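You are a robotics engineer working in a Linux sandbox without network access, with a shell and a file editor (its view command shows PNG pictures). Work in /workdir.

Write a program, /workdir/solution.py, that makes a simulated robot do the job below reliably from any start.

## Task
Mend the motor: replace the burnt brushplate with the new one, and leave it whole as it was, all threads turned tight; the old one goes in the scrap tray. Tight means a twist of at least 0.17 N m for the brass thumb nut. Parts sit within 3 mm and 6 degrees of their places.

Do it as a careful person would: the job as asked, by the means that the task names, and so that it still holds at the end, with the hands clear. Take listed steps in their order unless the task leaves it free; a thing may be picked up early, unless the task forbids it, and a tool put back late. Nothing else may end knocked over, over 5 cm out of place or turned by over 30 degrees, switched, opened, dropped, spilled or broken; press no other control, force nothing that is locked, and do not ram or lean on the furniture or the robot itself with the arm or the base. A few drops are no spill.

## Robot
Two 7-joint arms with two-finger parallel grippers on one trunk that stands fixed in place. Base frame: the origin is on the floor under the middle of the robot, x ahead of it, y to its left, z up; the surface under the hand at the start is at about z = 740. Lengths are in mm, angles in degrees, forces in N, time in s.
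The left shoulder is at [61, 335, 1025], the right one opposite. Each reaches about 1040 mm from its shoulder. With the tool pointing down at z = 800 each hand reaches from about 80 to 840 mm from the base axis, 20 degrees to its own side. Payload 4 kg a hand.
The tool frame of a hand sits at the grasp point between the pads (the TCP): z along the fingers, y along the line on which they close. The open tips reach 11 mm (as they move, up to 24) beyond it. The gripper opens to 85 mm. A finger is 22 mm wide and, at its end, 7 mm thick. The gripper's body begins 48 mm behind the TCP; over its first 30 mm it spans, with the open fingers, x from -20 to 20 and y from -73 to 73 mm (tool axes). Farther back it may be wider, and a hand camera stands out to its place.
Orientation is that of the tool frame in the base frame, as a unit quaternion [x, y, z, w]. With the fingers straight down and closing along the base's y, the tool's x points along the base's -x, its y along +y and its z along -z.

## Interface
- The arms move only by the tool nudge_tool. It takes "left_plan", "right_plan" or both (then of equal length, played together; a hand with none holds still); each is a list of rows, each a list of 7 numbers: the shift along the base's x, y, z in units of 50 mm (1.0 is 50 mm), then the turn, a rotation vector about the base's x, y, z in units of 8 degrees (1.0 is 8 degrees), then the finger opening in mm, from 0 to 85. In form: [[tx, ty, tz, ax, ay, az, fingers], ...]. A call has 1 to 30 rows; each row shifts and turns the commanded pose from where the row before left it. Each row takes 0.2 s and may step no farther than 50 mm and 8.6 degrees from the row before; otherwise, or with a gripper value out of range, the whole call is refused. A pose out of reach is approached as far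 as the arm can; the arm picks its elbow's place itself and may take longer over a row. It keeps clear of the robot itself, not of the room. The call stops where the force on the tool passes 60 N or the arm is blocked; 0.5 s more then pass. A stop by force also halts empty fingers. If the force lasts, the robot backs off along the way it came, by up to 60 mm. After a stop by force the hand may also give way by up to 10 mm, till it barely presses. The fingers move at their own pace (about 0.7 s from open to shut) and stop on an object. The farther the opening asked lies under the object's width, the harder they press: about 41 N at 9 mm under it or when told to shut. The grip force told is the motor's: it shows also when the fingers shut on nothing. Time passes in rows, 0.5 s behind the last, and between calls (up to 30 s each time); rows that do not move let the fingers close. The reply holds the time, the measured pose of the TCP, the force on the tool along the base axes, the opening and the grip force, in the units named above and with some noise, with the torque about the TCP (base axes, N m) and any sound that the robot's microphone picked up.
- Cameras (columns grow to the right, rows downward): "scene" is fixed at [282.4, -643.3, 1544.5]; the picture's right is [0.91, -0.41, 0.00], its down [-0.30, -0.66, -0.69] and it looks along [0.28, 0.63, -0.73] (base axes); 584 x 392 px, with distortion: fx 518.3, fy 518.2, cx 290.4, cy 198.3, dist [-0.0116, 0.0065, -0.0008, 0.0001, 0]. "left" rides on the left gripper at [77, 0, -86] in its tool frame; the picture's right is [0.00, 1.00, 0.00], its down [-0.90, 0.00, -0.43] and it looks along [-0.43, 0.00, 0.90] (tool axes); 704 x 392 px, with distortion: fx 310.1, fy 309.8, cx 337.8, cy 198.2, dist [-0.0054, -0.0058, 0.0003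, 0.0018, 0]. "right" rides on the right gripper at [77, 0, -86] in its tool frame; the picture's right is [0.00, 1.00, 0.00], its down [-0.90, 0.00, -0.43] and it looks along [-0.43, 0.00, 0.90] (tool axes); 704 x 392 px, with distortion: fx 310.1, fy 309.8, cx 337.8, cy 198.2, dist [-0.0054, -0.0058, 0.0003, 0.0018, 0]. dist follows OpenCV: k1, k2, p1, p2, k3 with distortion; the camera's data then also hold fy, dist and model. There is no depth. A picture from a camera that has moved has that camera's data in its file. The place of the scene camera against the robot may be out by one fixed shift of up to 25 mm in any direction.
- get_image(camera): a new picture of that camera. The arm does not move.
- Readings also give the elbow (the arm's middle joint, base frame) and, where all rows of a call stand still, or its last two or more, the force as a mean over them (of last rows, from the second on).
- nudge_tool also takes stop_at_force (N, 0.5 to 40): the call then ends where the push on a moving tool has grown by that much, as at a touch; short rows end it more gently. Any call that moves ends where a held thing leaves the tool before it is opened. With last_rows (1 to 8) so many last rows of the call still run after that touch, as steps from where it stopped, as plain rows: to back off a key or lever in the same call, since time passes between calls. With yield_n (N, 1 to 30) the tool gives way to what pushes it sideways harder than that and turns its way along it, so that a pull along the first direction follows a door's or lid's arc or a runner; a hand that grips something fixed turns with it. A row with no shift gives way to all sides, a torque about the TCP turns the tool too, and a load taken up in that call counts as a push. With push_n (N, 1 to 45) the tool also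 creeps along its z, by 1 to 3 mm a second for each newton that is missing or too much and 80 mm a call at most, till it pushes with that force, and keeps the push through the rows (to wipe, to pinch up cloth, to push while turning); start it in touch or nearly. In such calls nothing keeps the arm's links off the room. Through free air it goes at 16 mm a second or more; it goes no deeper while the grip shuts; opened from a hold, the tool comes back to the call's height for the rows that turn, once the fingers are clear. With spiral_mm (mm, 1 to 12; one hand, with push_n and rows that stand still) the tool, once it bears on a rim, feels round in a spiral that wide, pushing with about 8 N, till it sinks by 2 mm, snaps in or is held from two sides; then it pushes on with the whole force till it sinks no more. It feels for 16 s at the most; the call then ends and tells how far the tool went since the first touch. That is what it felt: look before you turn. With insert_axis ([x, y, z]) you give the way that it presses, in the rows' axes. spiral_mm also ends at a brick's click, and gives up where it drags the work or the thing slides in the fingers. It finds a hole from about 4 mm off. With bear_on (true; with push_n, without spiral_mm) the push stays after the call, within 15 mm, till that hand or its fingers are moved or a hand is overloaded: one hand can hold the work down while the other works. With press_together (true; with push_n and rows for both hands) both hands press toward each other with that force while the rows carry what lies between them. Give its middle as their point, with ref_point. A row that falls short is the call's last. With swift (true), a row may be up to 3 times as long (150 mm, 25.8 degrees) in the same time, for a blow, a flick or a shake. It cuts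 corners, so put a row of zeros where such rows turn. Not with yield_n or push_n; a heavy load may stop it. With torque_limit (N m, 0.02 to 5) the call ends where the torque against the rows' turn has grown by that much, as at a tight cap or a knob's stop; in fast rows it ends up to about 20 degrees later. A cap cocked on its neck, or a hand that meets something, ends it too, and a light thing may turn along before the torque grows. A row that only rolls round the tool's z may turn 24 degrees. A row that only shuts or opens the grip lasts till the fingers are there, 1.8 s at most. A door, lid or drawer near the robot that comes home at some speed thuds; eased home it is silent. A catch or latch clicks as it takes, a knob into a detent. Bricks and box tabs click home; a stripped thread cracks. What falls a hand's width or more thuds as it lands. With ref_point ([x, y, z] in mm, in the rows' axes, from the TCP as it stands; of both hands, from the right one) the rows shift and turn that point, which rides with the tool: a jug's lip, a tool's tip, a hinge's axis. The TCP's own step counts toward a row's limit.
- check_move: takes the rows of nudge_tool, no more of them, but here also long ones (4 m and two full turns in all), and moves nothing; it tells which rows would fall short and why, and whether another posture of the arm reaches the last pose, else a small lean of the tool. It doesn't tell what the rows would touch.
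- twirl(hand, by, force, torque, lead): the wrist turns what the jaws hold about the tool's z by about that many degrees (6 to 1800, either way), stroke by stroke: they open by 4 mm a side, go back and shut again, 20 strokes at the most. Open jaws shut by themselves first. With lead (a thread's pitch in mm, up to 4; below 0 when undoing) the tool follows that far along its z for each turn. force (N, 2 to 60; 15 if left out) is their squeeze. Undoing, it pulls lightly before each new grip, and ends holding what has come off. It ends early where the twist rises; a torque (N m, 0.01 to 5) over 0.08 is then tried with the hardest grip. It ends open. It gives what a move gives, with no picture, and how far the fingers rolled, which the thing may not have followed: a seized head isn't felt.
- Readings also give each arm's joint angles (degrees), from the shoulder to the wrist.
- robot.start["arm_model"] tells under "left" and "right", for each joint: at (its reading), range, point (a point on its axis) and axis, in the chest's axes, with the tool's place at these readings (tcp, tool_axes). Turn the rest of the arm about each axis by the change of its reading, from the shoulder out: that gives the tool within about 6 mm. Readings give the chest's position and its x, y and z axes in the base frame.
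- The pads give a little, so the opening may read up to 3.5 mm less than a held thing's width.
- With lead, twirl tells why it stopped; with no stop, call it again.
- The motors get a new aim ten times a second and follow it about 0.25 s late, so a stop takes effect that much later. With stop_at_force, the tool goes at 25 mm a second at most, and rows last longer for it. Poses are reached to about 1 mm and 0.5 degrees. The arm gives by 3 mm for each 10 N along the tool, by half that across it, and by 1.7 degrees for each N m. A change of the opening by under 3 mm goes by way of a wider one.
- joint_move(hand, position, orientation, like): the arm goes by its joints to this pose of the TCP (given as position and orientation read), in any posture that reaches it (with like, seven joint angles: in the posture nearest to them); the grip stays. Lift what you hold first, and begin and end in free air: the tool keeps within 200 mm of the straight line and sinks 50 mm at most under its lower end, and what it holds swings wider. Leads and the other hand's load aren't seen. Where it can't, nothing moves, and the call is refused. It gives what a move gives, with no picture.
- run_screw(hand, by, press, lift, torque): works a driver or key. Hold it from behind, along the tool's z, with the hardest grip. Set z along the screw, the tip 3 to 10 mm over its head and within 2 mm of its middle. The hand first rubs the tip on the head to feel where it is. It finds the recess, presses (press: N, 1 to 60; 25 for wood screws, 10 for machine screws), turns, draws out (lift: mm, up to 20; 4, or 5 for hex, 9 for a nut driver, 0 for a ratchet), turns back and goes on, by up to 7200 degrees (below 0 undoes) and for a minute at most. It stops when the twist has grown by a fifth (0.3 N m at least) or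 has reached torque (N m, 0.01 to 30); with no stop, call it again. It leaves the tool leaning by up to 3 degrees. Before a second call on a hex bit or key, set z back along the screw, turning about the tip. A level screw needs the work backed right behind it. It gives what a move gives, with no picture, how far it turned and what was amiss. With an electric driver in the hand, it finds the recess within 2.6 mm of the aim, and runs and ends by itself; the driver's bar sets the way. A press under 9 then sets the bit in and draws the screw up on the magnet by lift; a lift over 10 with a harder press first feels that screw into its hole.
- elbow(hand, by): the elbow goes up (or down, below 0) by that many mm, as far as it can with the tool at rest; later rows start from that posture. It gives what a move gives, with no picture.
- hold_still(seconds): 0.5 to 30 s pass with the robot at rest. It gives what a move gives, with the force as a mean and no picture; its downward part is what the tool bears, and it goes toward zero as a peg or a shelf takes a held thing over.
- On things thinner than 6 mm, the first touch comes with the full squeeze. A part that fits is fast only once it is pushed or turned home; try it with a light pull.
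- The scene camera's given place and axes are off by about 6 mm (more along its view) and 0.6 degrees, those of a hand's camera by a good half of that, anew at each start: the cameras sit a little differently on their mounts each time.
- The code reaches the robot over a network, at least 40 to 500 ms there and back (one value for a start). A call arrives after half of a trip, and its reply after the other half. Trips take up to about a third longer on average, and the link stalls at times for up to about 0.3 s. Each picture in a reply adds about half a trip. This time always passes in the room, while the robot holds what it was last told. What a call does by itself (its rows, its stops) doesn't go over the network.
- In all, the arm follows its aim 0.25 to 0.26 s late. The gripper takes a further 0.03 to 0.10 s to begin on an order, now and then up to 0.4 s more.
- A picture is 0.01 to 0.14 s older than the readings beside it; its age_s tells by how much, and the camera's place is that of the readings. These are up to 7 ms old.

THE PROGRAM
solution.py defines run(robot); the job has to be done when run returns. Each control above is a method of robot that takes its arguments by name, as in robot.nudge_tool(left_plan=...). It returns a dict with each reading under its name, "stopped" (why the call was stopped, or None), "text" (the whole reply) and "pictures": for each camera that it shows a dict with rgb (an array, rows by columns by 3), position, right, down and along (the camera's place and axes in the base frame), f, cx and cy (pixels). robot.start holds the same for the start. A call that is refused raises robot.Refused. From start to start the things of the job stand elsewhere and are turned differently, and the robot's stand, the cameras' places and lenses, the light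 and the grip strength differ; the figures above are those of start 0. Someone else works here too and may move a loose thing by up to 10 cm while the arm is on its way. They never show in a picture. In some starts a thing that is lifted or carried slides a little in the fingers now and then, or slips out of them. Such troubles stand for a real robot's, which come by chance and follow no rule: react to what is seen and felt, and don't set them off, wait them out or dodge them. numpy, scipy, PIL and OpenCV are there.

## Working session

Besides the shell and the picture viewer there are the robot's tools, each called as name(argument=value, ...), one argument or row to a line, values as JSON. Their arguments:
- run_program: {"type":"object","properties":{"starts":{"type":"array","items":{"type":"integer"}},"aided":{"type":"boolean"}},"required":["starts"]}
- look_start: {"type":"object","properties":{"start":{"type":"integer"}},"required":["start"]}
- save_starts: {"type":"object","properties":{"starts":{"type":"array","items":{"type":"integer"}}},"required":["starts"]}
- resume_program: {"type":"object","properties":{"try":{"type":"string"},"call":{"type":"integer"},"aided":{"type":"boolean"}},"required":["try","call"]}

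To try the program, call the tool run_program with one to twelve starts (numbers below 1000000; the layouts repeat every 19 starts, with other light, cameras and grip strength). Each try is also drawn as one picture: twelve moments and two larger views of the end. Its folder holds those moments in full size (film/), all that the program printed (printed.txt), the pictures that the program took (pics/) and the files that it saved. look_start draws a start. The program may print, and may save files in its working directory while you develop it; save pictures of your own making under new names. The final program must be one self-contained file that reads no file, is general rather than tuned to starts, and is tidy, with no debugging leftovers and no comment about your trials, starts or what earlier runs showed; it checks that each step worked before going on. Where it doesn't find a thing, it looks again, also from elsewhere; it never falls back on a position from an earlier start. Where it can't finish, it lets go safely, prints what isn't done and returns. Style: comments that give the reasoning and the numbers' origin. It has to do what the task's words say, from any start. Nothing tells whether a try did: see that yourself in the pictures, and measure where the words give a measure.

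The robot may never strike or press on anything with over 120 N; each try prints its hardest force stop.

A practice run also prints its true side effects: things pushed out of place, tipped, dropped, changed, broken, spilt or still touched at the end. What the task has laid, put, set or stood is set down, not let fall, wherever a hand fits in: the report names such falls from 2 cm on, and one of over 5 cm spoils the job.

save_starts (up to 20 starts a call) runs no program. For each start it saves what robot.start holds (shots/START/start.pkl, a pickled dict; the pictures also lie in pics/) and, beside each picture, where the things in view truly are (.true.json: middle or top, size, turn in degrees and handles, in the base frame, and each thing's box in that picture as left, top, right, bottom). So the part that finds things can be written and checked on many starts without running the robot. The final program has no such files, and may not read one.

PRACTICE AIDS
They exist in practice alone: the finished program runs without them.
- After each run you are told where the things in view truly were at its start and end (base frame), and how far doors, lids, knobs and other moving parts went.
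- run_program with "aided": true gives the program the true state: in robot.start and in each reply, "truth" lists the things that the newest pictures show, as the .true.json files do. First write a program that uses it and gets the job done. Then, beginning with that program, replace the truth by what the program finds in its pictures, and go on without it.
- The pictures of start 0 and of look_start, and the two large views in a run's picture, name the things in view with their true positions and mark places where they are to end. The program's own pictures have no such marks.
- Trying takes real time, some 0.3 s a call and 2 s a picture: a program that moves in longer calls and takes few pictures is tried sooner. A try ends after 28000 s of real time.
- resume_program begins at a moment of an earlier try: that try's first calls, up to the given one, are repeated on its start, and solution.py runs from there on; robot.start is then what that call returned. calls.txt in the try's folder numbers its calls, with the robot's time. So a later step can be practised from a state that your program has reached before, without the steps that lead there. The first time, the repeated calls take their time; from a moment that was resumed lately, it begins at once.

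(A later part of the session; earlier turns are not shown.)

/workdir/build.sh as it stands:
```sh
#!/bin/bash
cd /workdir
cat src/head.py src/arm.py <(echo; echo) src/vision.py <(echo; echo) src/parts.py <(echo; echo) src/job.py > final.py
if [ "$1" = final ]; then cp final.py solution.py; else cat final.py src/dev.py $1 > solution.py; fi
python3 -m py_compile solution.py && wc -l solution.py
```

run_program(
  starts=[92,93,94,95,96,97,98,99,100,101,102,103],
)

```text
start 92: the program ran to its end; ended at 873 s after 347 calls; force stops 0; side effects: none; picture: runs/030_start92/film.png
truly, at the start (base frame, mm): new brushplate middle [541.0, 167.0, 747.0], turned -116.0 degrees; motor end cover middle [685.0, -50.0, 831.0], turned -90.0 degrees; brass thumb nut middle [685.0, -12.0, 850.0], turned -90.0 degrees; brass thumb nut middle [685.0, -88.0, 850.0], turned -90.0 degrees; scrap tray top [658.0, -314.0, 744.0], turned -108.0 degrees
truly, at the end (base frame, mm): new brushplate middle [685.0, -50.0, 822.0], turned -91.0 degrees; motor end cover middle [686.0, -50.0, 831.0], turned -90.0 degrees; brass thumb nut middle [685.0, -12.0, 850.0], turned -91.0 degrees; brass thumb nut middle [685.0, -88.0, 850.0], turned -97.0 degrees; burnt brushplate middle [661.0, -317.0, 751.0], turned -61.0 degrees; scrap tray top [658.0, -314.0, 744.0], turned -107.0 degrees; scrap tray middle [658.0, -314.0, 752.0], turned -107.0 degrees

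start 93: the program ran to its end; ended at 948 s after 384 calls; force stops 0; side effects: none; picture: runs/030_start93/film.png
truly, at the start (base frame, mm): new brushplate middle [658.0, 203.0, 747.0], turned -120.0 degrees; motor end cover middle [585.0, 0.0, 831.0], turned -90.0 degrees; brass thumb nut middle [585.0, 38.0, 850.0], turned -90.0 degrees; brass thumb nut middle [585.0, -38.0, 850.0], turned -90.0 degrees; scrap tray top [551.0, -255.0, 744.0], turned -55.0 degrees; scrap tray middle [551.0, -255.0, 752.0], turned -55.0 degrees
truly, at the end (base frame, mm): new brushplate middle [585.0, 0.0, 822.0], turned -91.0 degrees; insulating disc middle [584.0, 0.0, 835.0], turned -92.0 degrees; motor end cover middle [585.0, 1.0, 831.0], turned -91.0 degrees; brass thumb nut middle [585.0, 38.0, 850.0], turned -87.0 degrees; brass thumb nut middle [585.0, -38.0, 850.0], turned -91.0 degrees; burnt brushplate middle [551.0, -258.0, 751.0], turned -45.0 degrees; scrap tray top [551.0, -255.0, 744.0], turned -55.0 degrees; white loom lead middle [573.0, -476.0, 744.0]; scrap tray middle [551.0, -255.0, 752.0], turned -55.0 degrees; red loom lead middle [620.0, -512.0, 744.0]; blue loom lead middle [614.0, -554.0, 744.0]

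start 94: the program ran to its end; ended at 837 s after 357 calls; force stops 0; side effects: none; picture: runs/030_start94/film.png
truly, at the start (base frame, mm): new brushplate middle [563.0, 96.0, 747.0], turned 73.0 degrees; motor end cover middle [585.0, -50.0, 831.0], turned -90.0 degrees; brass thumb nut middle [585.0, -12.0, 850.0], turned -90.0 degrees; brass thumb nut middle [585.0, -88.0, 850.0], turned -90.0 degrees; scrap tray top [620.0, -313.0, 744.0], turned -91.0 degrees; motor leaflet middle [811.0, 46.0, 873.0], turned -84.0 degrees
truly, at the end (base frame, mm): new brushplate middle [585.0, -49.0, 822.0], turned -91.0 degrees; motor end cover middle [585.0, -49.0, 831.0], turned -91.0 degrees; brass thumb nut middle [585.0, -12.0, 850.0], turned -88.0 degrees; brass thumb nut middle [585.0, -88.0, 850.0], turned -95.0 degrees; burnt brushplate middle [622.0, -314.0, 751.0], turned -60.0 degrees; scrap tray top [620.0, -313.0, 744.0], turned -91.0 degrees; white loom lead middle [574.0, -526.0, 744.0]; scrap tray middle [620.0, -313.0, 752.0], turned -91.0 degrees; red loom lead middle [620.0, -561.0, 744.0]; blue loom lead middle [615.0, -604.0, 744.0]

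start 95: the program ran to its end; ended at 880 s after 348 calls; force stops 0; side effects: none; picture: runs/030_start95/film.png
truly, at the start (base frame, mm): new brushplate middle [519.0, 130.0, 747.0], turned -38.0 degrees; motor end cover middle [635.0, -50.0, 831.0], turned -90.0 degrees; brass thumb nut middle [635.0, -12.0, 850.0], turned -90.0 degrees; brass thumb nut middle [635.0, -88.0, 850.0], turned -90.0 degrees; scrap tray top [656.0, -320.0, 744.0], turned -116.0 degrees; scrap tray middle [656.0, -320.0, 752.0], turned -116.0 degrees
truly, at the end (base frame, mm): new brushplate middle [635.0, -50.0, 822.0], turned -91.0 degrees; motor end cover middle [635.0, -49.0, 831.0], turned -91.0 degrees; brass thumb nut middle [635.0, -12.0, 850.0], turned -81.0 degrees; brass thumb nut middle [635.0, -88.0, 850.0], turned -94.0 degrees; burnt brushplate middle [658.0, -323.0, 751.0], turned -60.0 degrees; scrap tray top [656.0, -320.0, 744.0], turned -116.0 degrees; white loom lead middle [624.0, -526.0, 744.0]; scrap tray middle [656.0, -320.0, 752.0], turned -116.0 degrees

start 96: the program ran to its end; ended at 791 s after 352 calls; force stops 0; side effects: none; picture: runs/030_start96/film.png
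truly, at the start (base frame, mm): new brushplate middle [534.0, 190.0, 747.0], turned -143.0 degrees; motor end cover middle [585.0, 0.0, 831.0], turned -90.0 degrees; brass thumb nut middle [585.0, 38.0, 850.0], turned -90.0 degrees; brass thumb nut middle [585.0, -38.0, 850.0], turned -90.0 degrees; scrap tray top [563.0, -226.0, 744.0], turned -90.0 degrees; scrap tray middle [563.0, -226.0, 752.0], turned -90.0 degrees; white loom lead middle [574.0, -476.0, 744.0]; white loom plug middle [719.0, -410.0, 748.0], turned -90.0 degrees; red loom lead middle [620.0, -511.0, 744.0]
truly, at the end (base frame, mm): new brushplate middle [585.0, 0.0, 822.0], turned -91.0 degrees; motor end cover middle [585.0, 0.0, 831.0], turned -91.0 degrees; brass thumb nut middle [585.0, 38.0, 850.0], turned -82.0 degrees; brass thumb nut middle [585.0, -38.0, 850.0], turned -83.0 degrees; burnt brushplate middle [567.0, -228.0, 751.0], turned -45.0 degrees; scrap tray top [563.0, -226.0, 744.0], turned -90.0 degrees; white loom lead middle [574.0, -476.0, 744.0]; scrap tray middle [563.0, -226.0, 752.0], turned -90.0 degrees; red loom lead middle [620.0, -511.0, 744.0]; blue loom lead middle [615.0, -554.0, 744.0]

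start 97: the program ran to its end; ended at 1036 s after 463 calls; force stops 0; side effects: none; picture: runs/030_start97/film.png
truly, at the start (base frame, mm): new brushplate middle [591.0, 251.0, 747.0], turned 69.0 degrees; motor end cover middle [635.0, 50.0, 831.0], turned -90.0 degrees; brass thumb nut middle [635.0, 88.0, 850.0], turned -90.0 degrees; brass thumb nut middle [635.0, 12.0, 850.0], turned -90.0 degrees; scrap tray top [624.0, -188.0, 744.0], turned -89.0 degrees; scrap tray middle [624.0, -188.0, 752.0], turned -89.0 degrees
truly, at the end (base frame, mm): motor end cover middle [635.0, 50.0, 831.0], turned -90.0 degrees; brass thumb nut middle [635.0, 88.0, 850.0], turned -103.0 degrees; burnt brushplate middle [626.0, -190.0, 751.0], turned -135.0 degrees; scrap tray top [624.0, -188.0, 744.0], turned -89.0 degrees; white loom lead middle [624.0, -426.0, 744.0]; red loom lead middle [670.0, -461.0, 744.0]; blue loom lead middle [665.0, -504.0, 744.0]
take off the right nut: left arm stopped in row 1 (left hand): the held thing left the tool
put the burnt brushplate in the scrap tray: left arm stopped in row 9 (left hand): the held thing left the tool
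screw on the left nut: the left nut has slipped out of the fingers

start 98: the program ran to its end; ended at 851 s after 357 calls; force stops 0; side effects: none; picture: runs/030_start98/film.png
truly, at the start (base frame, mm): new brushplate middle [430.0, 82.0, 747.0], turned -2.0 degrees; motor end cover middle [585.0, -50.0, 831.0], turned -90.0 degrees; brass thumb nut middle [585.0, -12.0, 850.0], turned -90.0 degrees; brass thumb nut middle [585.0, -88.0, 850.0], turned -90.0 degrees; scrap tray top [513.0, -309.0, 744.0], turned -74.0 degrees; scrap tray middle [513.0, -309.0, 752.0], turned -74.0 degrees; white loom lead middle [574.0, -526.0, 744.0]
truly, at the end (base frame, mm): new brushplate middle [585.0, -50.0, 822.0], turned -91.0 degrees; motor end cover middle [585.0, -49.0, 831.0], turned -91.0 degrees; brass thumb nut middle [585.0, -12.0, 850.0], turned -82.0 degrees; brass thumb nut middle [585.0, -88.0, 850.0], turned -93.0 degrees; burnt brushplate middle [515.0, -311.0, 751.0], turned -60.0 degrees; scrap tray top [513.0, -309.0, 744.0], turned -74.0 degrees; scrap tray middle [513.0, -309.0, 752.0], turned -74.0 degrees; white loom lead middle [574.0, -526.0, 744.0]; red loom lead middle [620.0, -561.0, 744.0]

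start 99: the program ran to its end; ended at 921 s after 401 calls; force stops 0; side effects: none; picture: runs/030_start99/film.png
truly, at the start (base frame, mm): new brushplate middle [607.0, 261.0, 747.0], turned 163.0 degrees; motor end cover middle [635.0, 100.0, 831.0], turned -90.0 degrees; brass thumb nut middle [635.0, 138.0, 850.0], turned -90.0 degrees; brass thumb nut middle [635.0, 62.0, 850.0], turned -90.0 degrees; scrap tray top [719.0, -152.0, 744.0], turned -111.0 degrees; scrap tray middle [719.0, -152.0, 752.0], turned -111.0 degrees
truly, at the end (base frame, mm): motor end cover middle [635.0, 100.0, 831.0], turned -91.0 degrees; brass thumb nut middle [635.0, 138.0, 850.0], turned -159.0 degrees; brass thumb nut middle [635.0, 62.0, 850.0], turned -109.0 degrees; burnt brushplate middle [722.0, -151.0, 751.0], turned -51.0 degrees; scrap tray top [719.0, -152.0, 744.0], turned -111.0 degrees; white loom lead middle [624.0, -376.0, 744.0]; blue loom lead middle [665.0, -454.0, 744.0]; red loom lead middle [670.0, -411.0, 744.0]

start 100: the program ran to its end; ended at 908 s after 347 calls; force stops 0; side effects: none; picture: runs/030_start100/film.png
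truly, at the start (base frame, mm): new brushplate middle [534.0, 171.0, 747.0], turned -150.0 degrees; motor end cover middle [635.0, -50.0, 831.0], turned -90.0 degrees; brass thumb nut middle [635.0, -12.0, 850.0], turned -90.0 degrees; brass thumb nut middle [635.0, -88.0, 850.0], turned -90.0 degrees; scrap tray top [649.0, -314.0, 744.0], turned -55.0 degrees
truly, at the end (base frame, mm): new brushplate middle [635.0, -50.0, 822.0], turned -91.0 degrees; motor end cover middle [635.0, -51.0, 831.0], turned -90.0 degrees; brass thumb nut middle [635.0, -12.0, 850.0], turned -90.0 degrees; brass thumb nut middle [635.0, -88.0, 850.0], turned -97.0 degrees; burnt brushplate middle [649.0, -316.0, 751.0], turned -60.0 degrees; scrap tray top [649.0, -314.0, 744.0], turned -55.0 degrees; white loom lead middle [623.0, -526.0, 744.0]; scrap tray middle [649.0, -314.0, 752.0], turned -55.0 degrees

start 101: the program ran to its end; ended at 824 s after 356 calls; force stops 0; side effects: none; picture: runs/030_start101/film.png
truly, at the start (base frame, mm): new brushplate middle [527.0, 149.0, 747.0], turned -72.0 degrees; motor end cover middle [585.0, 0.0, 831.0], turned -90.0 degrees; brass thumb nut middle [585.0, 38.0, 850.0], turned -90.0 degrees; brass thumb nut middle [585.0, -38.0, 850.0], turned -90.0 degrees; scrap tray top [551.0, -255.0, 744.0], turned -94.0 degrees; scrap tray middle [551.0, -255.0, 752.0], turned -94.0 degrees; white loom lead middle [574.0, -476.0, 744.0]; motor leaflet middle [829.0, 64.0, 873.0], turned -89.0 degrees; white loom plug middle [719.0, -410.0, 748.0], turned -90.0 degrees; red loom lead middle [620.0, -511.0, 744.0]; blue loom lead middle [615.0, -554.0, 744.0]
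truly, at the end (base frame, mm): new brushplate middle [585.0, -1.0, 822.0], turned -91.0 degrees; motor end cover middle [585.0, 0.0, 831.0], turned -91.0 degrees; brass thumb nut middle [585.0, 38.0, 850.0], turned -85.0 degrees; brass thumb nut middle [585.0, -38.0, 850.0], turned -88.0 degrees; burnt brushplate middle [553.0, -256.0, 751.0], turned -45.0 degrees; scrap tray top [551.0, -255.0, 744.0], turned -94.0 degrees; white loom lead middle [574.0, -476.0, 744.0]; scrap tray middle [551.0, -255.0, 752.0], turned -94.0 degrees; red loom lead middle [620.0, -511.0, 744.0]; blue loom lead middle [615.0, -554.0, 744.0]

start 102: the program ran to its end; ended at 836 s after 374 calls; force stops 0; side effects: none; picture: runs/030_start102/film.png
truly, at the start (base frame, mm): new brushplate middle [683.0, 158.0, 747.0], turned -41.0 degrees; motor end cover middle [585.0, -50.0, 831.0], turned -90.0 degrees; brass thumb nut middle [585.0, -12.0, 850.0], turned -90.0 degrees; brass thumb nut middle [585.0, -88.0, 850.0], turned -90.0 degrees; scrap tray top [517.0, -299.0, 744.0], turned -91.0 degrees; scrap tray middle [517.0, -299.0, 752.0], turned -91.0 degrees; white loom lead middle [574.0, -526.0, 744.0]
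truly, at the end (base frame, mm): new brushplate middle [585.0, -51.0, 822.0], turned -91.0 degrees; insulating disc middle [586.0, -50.0, 835.0], turned -92.0 degrees; motor end cover middle [586.0, -50.0, 831.0], turned -90.0 degrees; brass thumb nut middle [585.0, -12.0, 850.0], turned -91.0 degrees; brass thumb nut middle [585.0, -88.0, 850.0], turned -90.0 degrees; burnt brushplate middle [520.0, -301.0, 751.0], turned -60.0 degrees; scrap tray top [517.0, -299.0, 744.0], turned -91.0 degrees; scrap tray middle [517.0, -299.0, 752.0], turned -91.0 degrees; white loom lead middle [574.0, -526.0, 744.0]; red loom lead middle [620.0, -561.0, 744.0]

start 103: the program ran to its end; ended at 952 s after 411 calls; force stops 0; side effects: none; picture: runs/030_start103/film.png
truly, at the start (base frame, mm): new brushplate middle [537.0, 55.0, 747.0], turned 58.0 degrees; motor end cover middle [685.0, -50.0, 831.0], turned -90.0 degrees; brass thumb nut middle [685.0, -12.0, 850.0], turned -90.0 degrees; brass thumb nut middle [685.0, -88.0, 850.0], turned -90.0 degrees; scrap tray top [664.0, -315.0, 744.0], turned -106.0 degrees; scrap tray middle [664.0, -315.0, 752.0], turned -106.0 degrees; white loom lead middle [674.0, -526.0, 744.0]
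truly, at the end (base frame, mm): new brushplate middle [685.0, -50.0, 822.0], turned -90.0 degrees; motor end cover middle [685.0, -49.0, 831.0], turned -90.0 degrees; brass thumb nut middle [685.0, -12.0, 850.0], turned -90.0 degrees; brass thumb nut middle [685.0, -88.0, 850.0], turned -156.0 degrees; burnt brushplate middle [666.0, -342.0, 751.0], turned -60.0 degrees; scrap tray top [663.0, -342.0, 744.0], turned -99.0 degrees; scrap tray middle [663.0, -342.0, 752.0], turned -99.0 degrees
take off the right nut: the right nut has slipped out of the fingers
take off the cover: the cover has slipped out of the fingers
fit the new brushplate: right arm stopped in row 6 (right hand): the held thing left the tool
```

View /workdir/runs/030_start97/film.png

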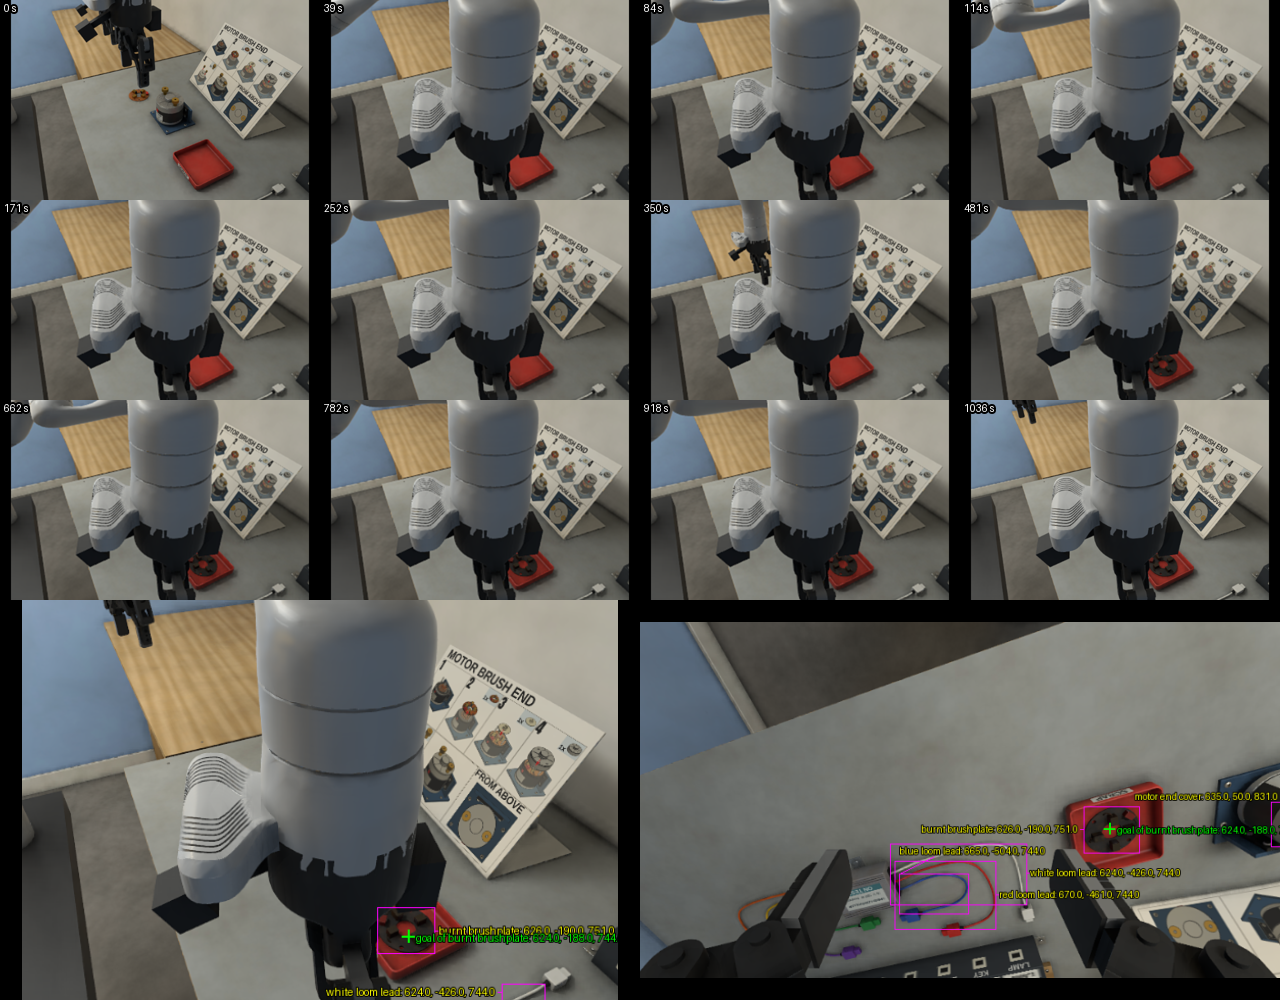

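View /workdir/runs/030_start103/film.png

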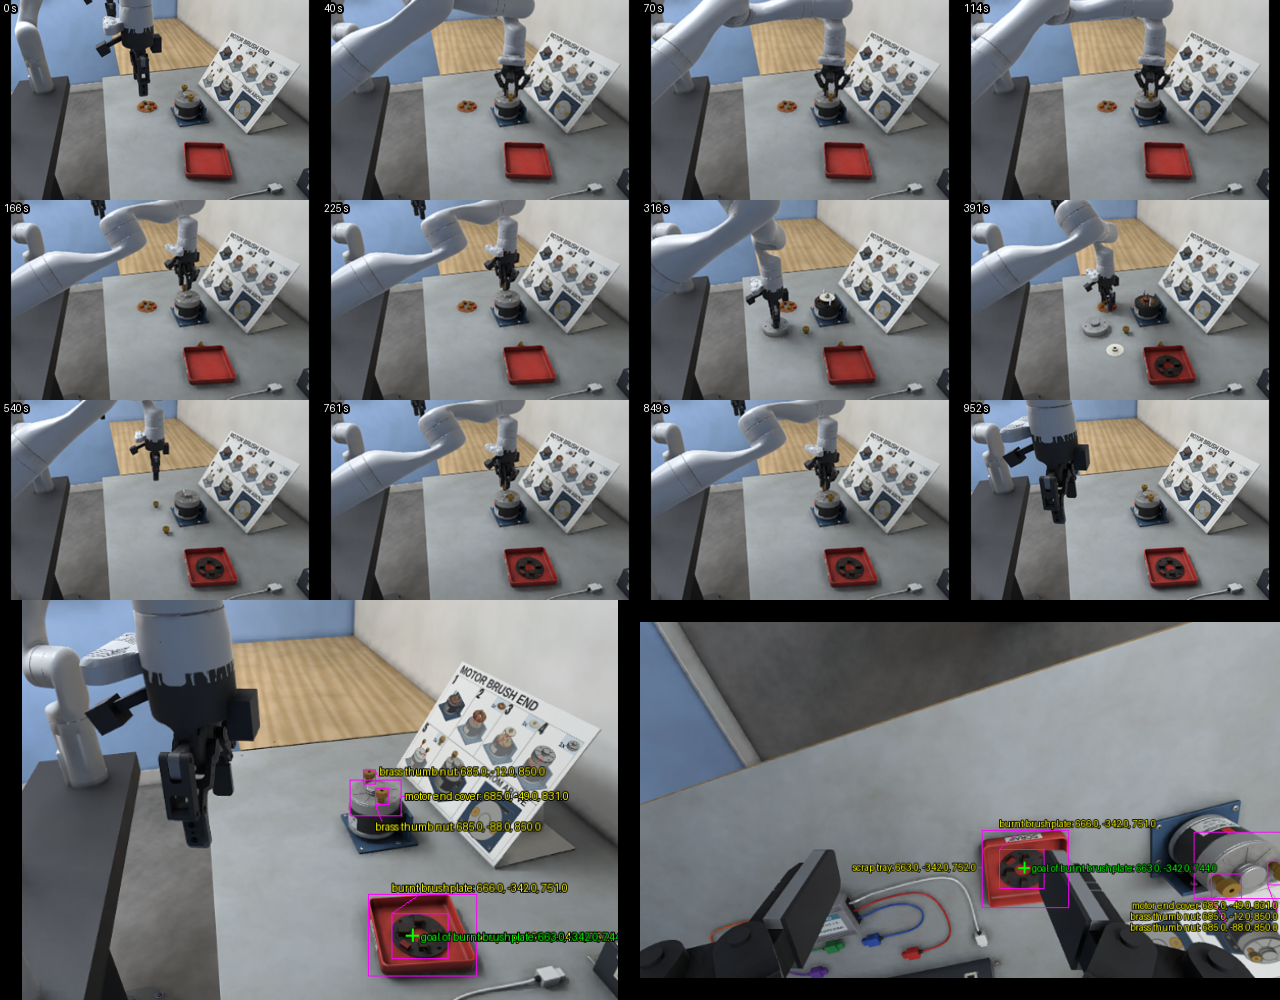

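```bash
cd /workdir; ls runs/030_start97 runs/030_start97/pics | head -80; cat runs/030_start97/printed.txt; head -30 runs/030_start97/calls.txt
```

```text
runs/030_start97:
calls.txt
film
film.png
pics
printed.txt
solution.py

runs/030_start97/pics:
000_left.json
000_left.png
000_right.json
000_right.png
000_scene.json
000_scene.png
003_left.json
003_left.png
006_left.json
006_left.png
008_left.json
008_left.png
010_left.json
010_left.png
013_left.json
013_left.png
016_left.json
016_left.png
071_left.json
071_left.png
079_left.json
079_left.png
118_left.json
118_left.png
127_left.json
127_left.png
131_left.json
131_left.png
141_left.json
141_left.png
150_left.json
150_left.png
154_left.json
154_left.png
164_left.json
164_left.png
172_left.json
172_left.png
177_left.json
177_left.png
178_left.json
178_left.png
190_left.json
190_left.png
193_left.json
193_left.png
202_left.json
202_left.png
211_left.json
211_left.png
216_right.json
216_right.png
218_right.json
218_right.png
221_right.json
221_right.png
225_right.json
225_right.png
235_right.json
235_right.png
237_right.json
237_right.png
245_right.json
245_right.png
250_left.json
250_left.png
259_left.json
259_left.png
268_left.json
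268_left.png
272_left.json
take off the right nut: left arm stopped in row 1 (left hand): the held thing left the tool
put the burnt brushplate in the scrap tray: left arm stopped in row 9 (left hand): the held thing left the tool
screw on the left nut: the left nut has slipped out of the fingers
1 2.3 s nudge_tool
2 4.0 s nudge_tool
3 4.2 s get_image
4 7.4 s nudge_tool
5 7.5 s get_image
6 9.0 s nudge_tool
7 9.1 s get_image
8 12.4 s nudge_tool
9 12.5 s get_image
10 15.8 s nudge_tool
11 16.0 s get_image
12 19.2 s nudge_tool
13 19.4 s get_image
14 20.7 s nudge_tool
15 21.9 s nudge_tool
16 25.8 s nudge_tool
17 26.9 s nudge_tool
18 32.4 s nudge_tool
19 39.1 s nudge_tool
20 40.8 s nudge_tool
21 41.8 s nudge_tool
22 42.9 s nudge_tool
23 44.0 s nudge_tool
24 45.8 s nudge_tool
25 47.1 s nudge_tool
26 48.1 s nudge_tool
27 54.3 s nudge_tool
28 56.0 s nudge_tool
29 62.8 s nudge_tool
30 68.8 s nudge_tool
```

```bash
cd /workdir && ls runs/030_start97/pics/*.png | tail -8; ls runs/030_start103/pics/*.png | head -30; sed -n 55,125p runs/030_start103/calls.txt | tr '\n' ';'; cat vlib.py; python3 - <<'E'
import cv2,glob,numpy as np
fs=sorted(glob.glob('runs/030_start103/pics/*_right.png'))[5:13]
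ims=[]
for f in fs:
    im=cv2.imread(f); cv2.putText(im,f[-13:],(5,20),0,0.7,(0,255,255),2); ims.append(im)
cv2.imwrite('v/a.png',np.vstack([np.hstack(ims[i:i+2]) for i in range(0,8,2)]))
fs=sorted(glob.glob('runs/030_start97/pics/*.png'))[-4:]
ims=[]
for f in fs:
    im=cv2.imread(f); cv2.putText(im,f[-13:],(5,20),0,0.7,(0,255,255),2); ims.append(im)
cv2.imwrite('v/b.png',np.vstack([np.hstack(ims[i:i+2]) for i in range(0,4,2)]))
E
```

```text
runs/030_start97/pics/342_left.png
runs/030_start97/pics/368_left.png
runs/030_start97/pics/378_left.png
runs/030_start97/pics/434_left.png
runs/030_start97/pics/445_left.png
runs/030_start97/pics/447_left.png
runs/030_start97/pics/457_left.png
runs/030_start97/pics/461_left.png
runs/030_start103/pics/000_left.png
runs/030_start103/pics/000_right.png
runs/030_start103/pics/000_scene.png
runs/030_start103/pics/003_right.png
runs/030_start103/pics/006_right.png
runs/030_start103/pics/008_right.png
runs/030_start103/pics/010_right.png
runs/030_start103/pics/013_right.png
runs/030_start103/pics/015_right.png
runs/030_start103/pics/070_right.png
runs/030_start103/pics/111_right.png
runs/030_start103/pics/120_right.png
runs/030_start103/pics/124_right.png
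runs/030_start103/pics/136_right.png
runs/030_start103/pics/139_right.png
runs/030_start103/pics/149_right.png
runs/030_start103/pics/158_right.png
runs/030_start103/pics/162_right.png
runs/030_start103/pics/172_right.png
runs/030_start103/pics/180_right.png
runs/030_start103/pics/185_right.png
runs/030_start103/pics/186_right.png
runs/030_start103/pics/195_right.png
runs/030_start103/pics/197_right.png
runs/030_start103/pics/206_right.png
runs/030_start103/pics/209_right.png
runs/030_start103/pics/221_right.png
runs/030_start103/pics/224_right.png
runs/030_start103/pics/234_right.png
runs/030_start103/pics/242_right.png
55 152.7 s nudge_tool;56 153.7 s nudge_tool;57 155.4 s nudge_tool;58 156.6 s nudge_tool;59 157.7 s nudge_tool;60 164.2 s nudge_tool;61 166.1 s nudge_tool;62 173.0 s nudge_tool;63 179.4 s nudge_tool;64 180.9 s nudge_tool;65 187.8 s nudge_tool;66 194.1 s nudge_tool;67 196.0 s nudge_tool;68 203.0 s nudge_tool;69 209.3 s nudge_tool;70 211.6 s nudge_tool;71 218.6 s nudge_tool;72 225.0 s nudge_tool;73 226.4 s nudge_tool;74 233.4 s nudge_tool;75 239.7 s nudge_tool;76 241.6 s nudge_tool;77 248.7 s nudge_tool;78 255.1 s nudge_tool;79 256.3 s nudge_tool;80 257.2 s nudge_tool;81 258.4 s nudge_tool;82 260.6 s nudge_tool;83 260.7 s get_image;84 262.3 s nudge_tool;85 264.7 s nudge_tool;86 266.8 s nudge_tool;87 267.9 s nudge_tool;88 268.7 s nudge_tool;89 270.1 s nudge_tool;90 271.7 s nudge_tool;91 271.8 s get_image;92 273.9 s nudge_tool;93 277.1 s nudge_tool;94 278.1 s nudge_tool;95 278.3 s get_image;96 279.6 s nudge_tool;97 280.7 s nudge_tool;98 282.1 s nudge_tool;99 283.4 s nudge_tool;100 284.4 s nudge_tool;101 286.0 s nudge_tool;102 287.3 s nudge_tool;103 288.1 s nudge_tool;104 289.3 s nudge_tool;105 292.4 s nudge_tool;106 292.5 s get_image;107 295.7 s nudge_tool;108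 296.8 s nudge_tool;109 296.9 s get_image;110 298.2 s nudge_tool;111 299.3 s nudge_tool;112 300.7 s nudge_tool;113 302.0 s nudge_tool;114 303.0 s nudge_tool;115 304.7 s nudge_tool;116 305.9 s nudge_tool;117 309.0 s nudge_tool;118 309.1 s get_image;119 310.8 s nudge_tool;120 313.2 s nudge_tool;121 314.7 s nudge_tool;122 315.8 s nudge_tool;123 316.6 s nudge_tool;124 317.9 s nudge_tool;125 318.9 s nudge_tool;import pickle,glob,sys
exec(''.join(open('src/'+f+'.py').read() for f in ('head','arm','vision','parts')))
np.set_printoptions(suppress=True,precision=2,linewidth=160)
def load(f,fix=np.zeros(6),shift=np.zeros(3)):
    o=pickle.load(open(f,'rb')); c,p=list(o['pictures'].items())[0]
    gap=o['state'][c+'_finger_gap'] if 'state' in o else None
    v=View(p,gap,shift,fix); v.truth=o.get('truth'); v.cam=c; v.state=o.get('state'); v.name=f
    return v
def true(v,key):
    return [t for t in v.truth if key in t['name'] and 'centre' in t]
def draw(v,items,sc=3,box=None,mask=True):
    im=cv2.resize(np.ascontiguousarray(v.picture['rgb'][...,::-1]),None,fx=sc,fy=sc,interpolation=cv2.INTER_CUBIC)
    if mask:
        cs,_=cv2.findContours(cv2.resize(v.usable,None,fx=sc,fy=sc,interpolation=0),cv2.RETR_LIST,cv2.CHAIN_APPROX_SIMPLE); cv2.drawContours(im,cs,-1,(255,128,0),1)
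    allp=[]
    for sh,po in items:
        pts,px,n=v.outline(sh,po)
        if not len(px): continue
        off,w=v.snap(px,n,2); allp.append(px)
        for q,o,ww in zip(px,off,w):
            cv2.circle(im,tuple(np.round((q+.5)*sc-.5).astype(int)),1,(0,255,0) if abs(o)<1 and ww>.2 else (0,0,255),-1)
    if box:
        c=(np.vstack(allp).mean(0) if allp else np.array([352,196]))*sc
        im=cv2.getRectSubPix(im,(box,box),tuple(map(float,np.round(c))))
    cv2.putText(im,getattr(v,'name','')[-26:],(4,14),0,.45,(0,255,255),1)
    return im
def sheet(ims,cols,out='v/a.png'):
    ims=list(ims)
    while len(ims)%cols: ims.append(ims[0]*0)
    cv2.imwrite(out,np.vstack([np.hstack(ims[k:k+cols]) for k in range(0,len(ims),cols)]))

def shift_of(files):
    d=[]
    for f in files:
        o=pickle.load(open(f,'rb')); c,p=list(o['pictures'].items())[0]
        d.append(np.array(o['state'][c+'_position'])-tool_by_camera(p).origin)
    return np.mean(d,0)
def circle_fit(items,x,y,r,z,shape,reach=2.5,fixz=False,name='',sel=None):
    """items: (view,pose); fits radius and height of one circle"""
    a=np.linspace(0,2*np.pi,120,endpoint=False); u=np.c_[np.cos(a),np.sin(a),0*a]; t=np.c_[-np.sin(a),np.cos(a),0*a]
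    P=lambda r,z:u*r+[x,y,z]
    for it in range(4):
        M=[]
        for v,po in items:
            px=v.project(po(P(r,z))); al=v.project(po(P(r,z)+.1*t))-px; n=al[:,::-1]*[1,-1]/np.hypot(*al.T)[:,None]
            ok=v.shows(px[None])[0]&~shape.hides(P(r,z),po.inverse()(v.eye),-1.0)
            if ok.sum()<3: continue
            off,w=v.snap(px[ok],n[ok],reach); M.append((v,po,ok,px[ok]+off[:,None]*n[ok],n[ok],w))
        f=lambda q:np.concatenate([((v.project(po(P(q[0],q[1])[ok]))-tg)*n).sum(1)*w for v,po,ok,tg,n,w in M]+[[(q[1]-z)*(1000 if fixz else .1)]])
        o=least_squares(f,[r,z],loss='cauchy',f_scale=.5); r,z=o.x
    w=np.concatenate([m[5] for m in M])
    print(f'{name} r {r:.2f} z {z:.2f} med|res| {np.median(np.abs(o.fun[:-1][w>.3])):.2f} clear {np.mean(w>.3):.2f} n {len(w)}')

def dload(f):
    """dev-harness pickle"""
    o=pickle.load(open(f,'rb')); c,p=list(o['pictures'].items())[0]
    p=dict(p); p['rgb']=cv2.imdecode(p['png'],1)
    v=View(p,o['state'][c+'_finger_gap'],o['shift'],o['fix']); v.truth=o.get('truth'); v.cam=c; v.state=o['state']; v.name=f; v.o=o
    v.motor=o['motor'] and Pose(o['motor'][0],yaw=o['motor'][1]); v.table=o['table']
    return v
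```

View /workdir/v/a.png

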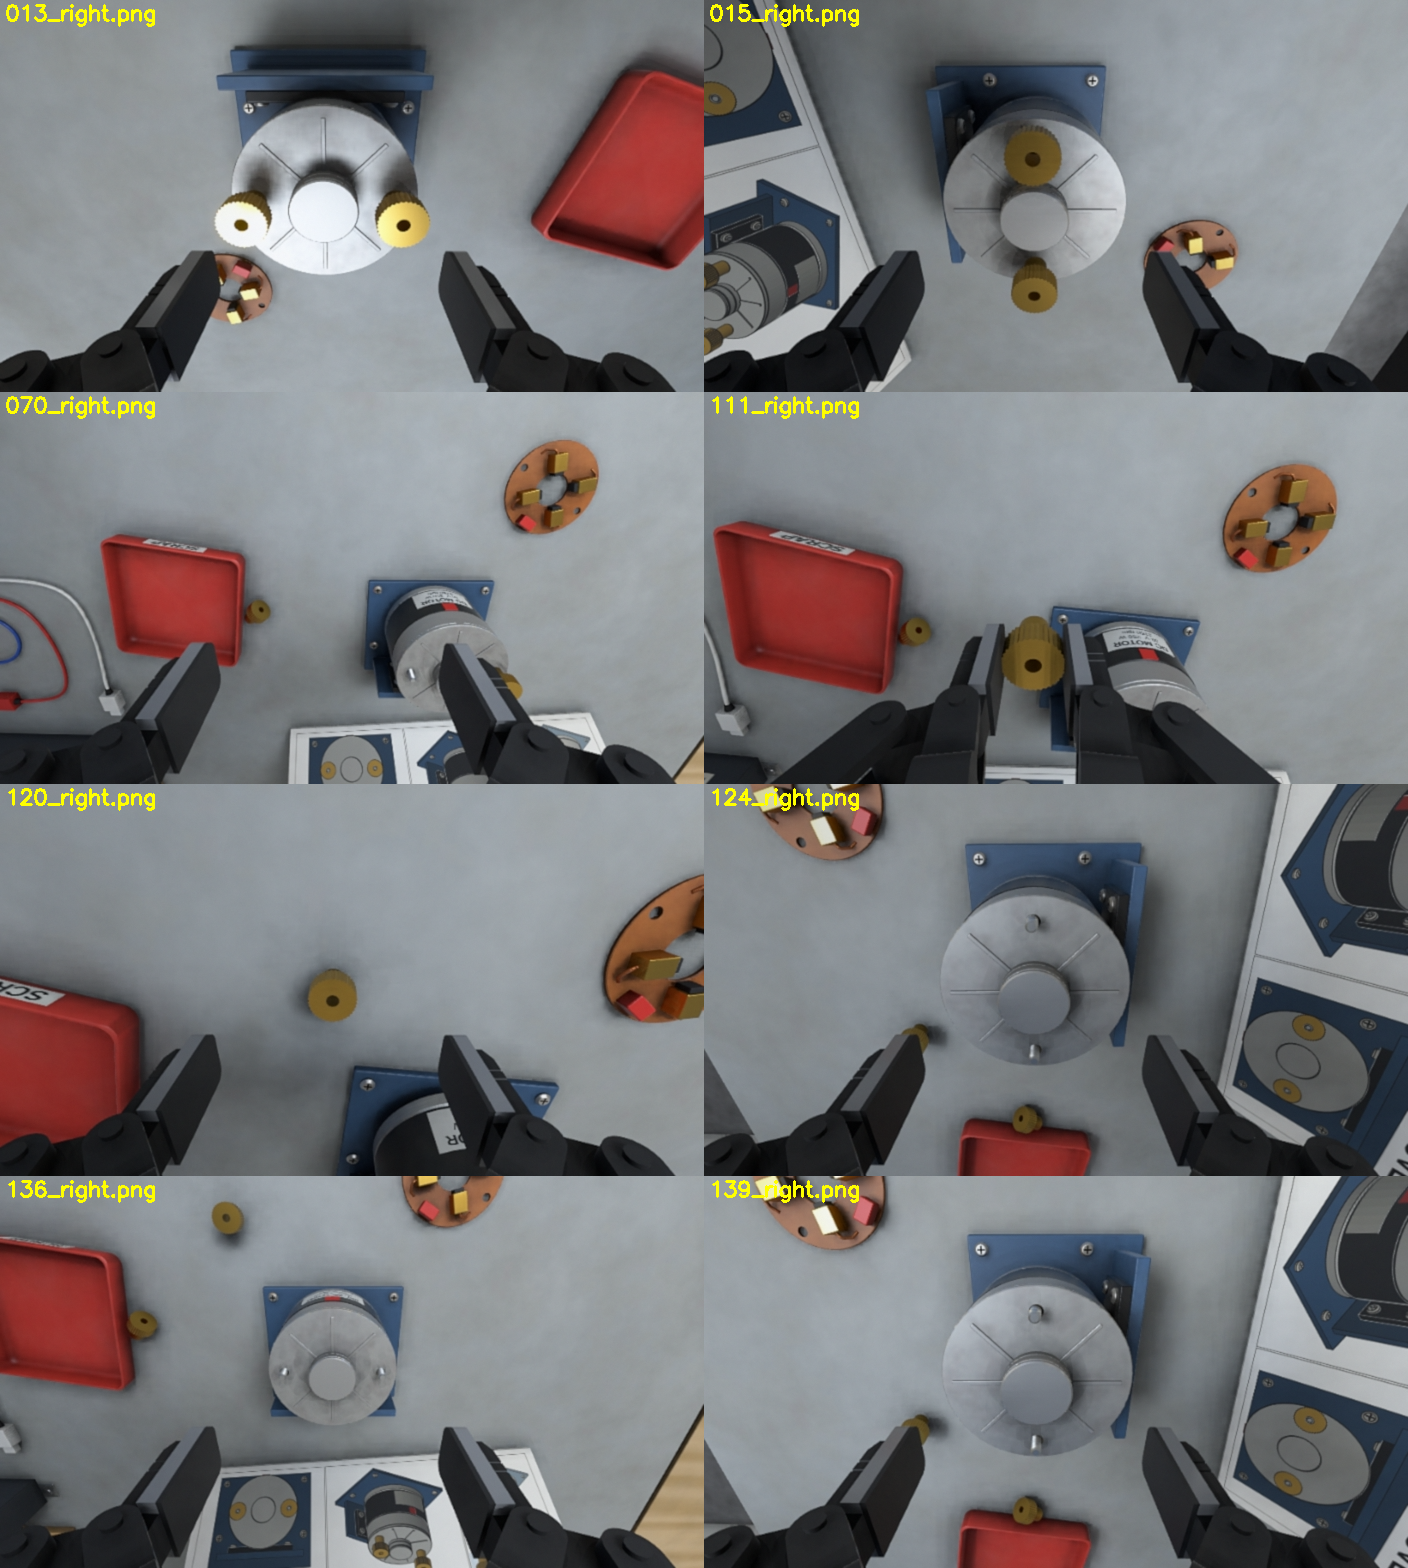

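View /workdir/v/b.png

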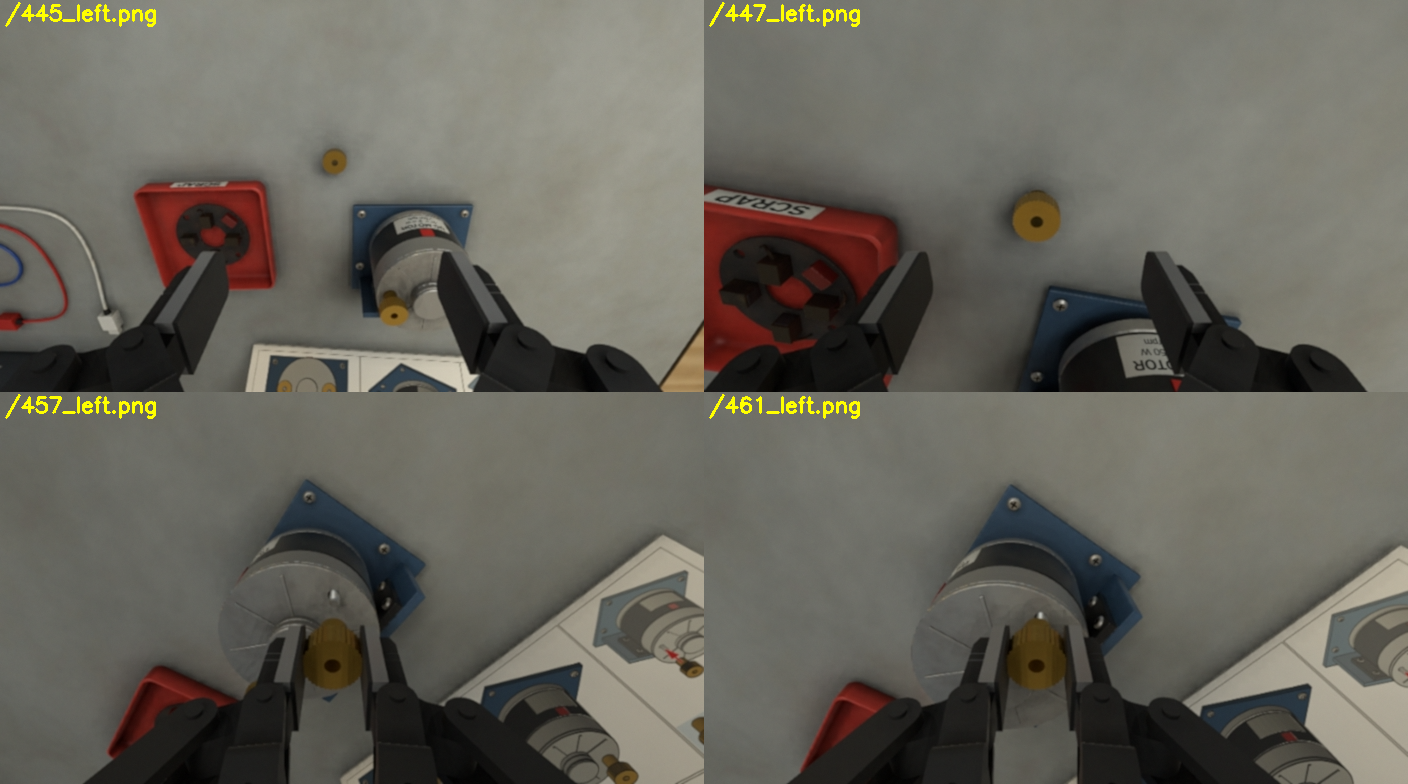

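```bash
cd /workdir && for d in runs/0{17,18,19,20,21,23,24,25,27,30}_*; do n=$(grep -c "slipped\|left the tool" $d/printed.txt); [ $n -gt 0 ] && echo -n "${d#runs/}:$n "; done; echo; cat runs/0{17,18,19,20,21,23,24,25,27,30}_*/printed.txt | grep "slipped\|left the tool" | sed 's/row [0-9]*/row N/; s/left\b/X/g; s/right\b/X/g' | sort | uniq -c | sort -rn
```

```text
017_start21:1 017_start25:1 019_start0:2 019_start2:1 020_start0:2 020_start1:2 020_start10:2 020_start11:4 020_start2:1 020_start4:3 021_start0:3 021_start1:2 021_start10:2 021_start14:2 021_start4:7 021_start8:3 023_start34:2 023_start37:1 024_start47:1 024_start49:2 024_start51:1 024_start55:1 025_start47:1 025_start57:2 025_start59:2 025_start63:2 027_start87:2 027_start88:3 030_start103:3 030_start97:3 
     11 take: X arm stopped in row N (X hand): the held thing X the tool
      9 topple: X arm stopped in row N (X hand): the held thing X the tool
      9 take: the X nut has slipped out of the fingers
      6 put the burnt brushplate in the scrap tray: X arm stopped in row N (X hand): the held thing X the tool
      5 topple: the X nut has slipped out of the fingers
      5 take off the X nut: the X nut has slipped out of the fingers
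      4 screw on the X nut: the X nut has slipped out of the fingers
      4 fit the new brushplate: X arm stopped in row N (X hand): the held thing X the tool
      3 take off the X nut: X arm stopped in row N (X hand): the held thing X the tool
      2 screw on the X nut: X arm stopped in row N (X hand): the held thing X the tool
      2 remove: the X nut has slipped out of the fingers
      1 take off the insulating disc: the insulating disc has slipped out of the fingers
      1 take off the cover: the cover has slipped out of the fingers
      1 fit the cover: the cover has slipped out of the fingers
      1 fit the cover: X arm stopped in row N (X hand): the held thing X the tool
```

```bash
cd /workdir && ./build.sh
```

```text
1676 solution.py
```

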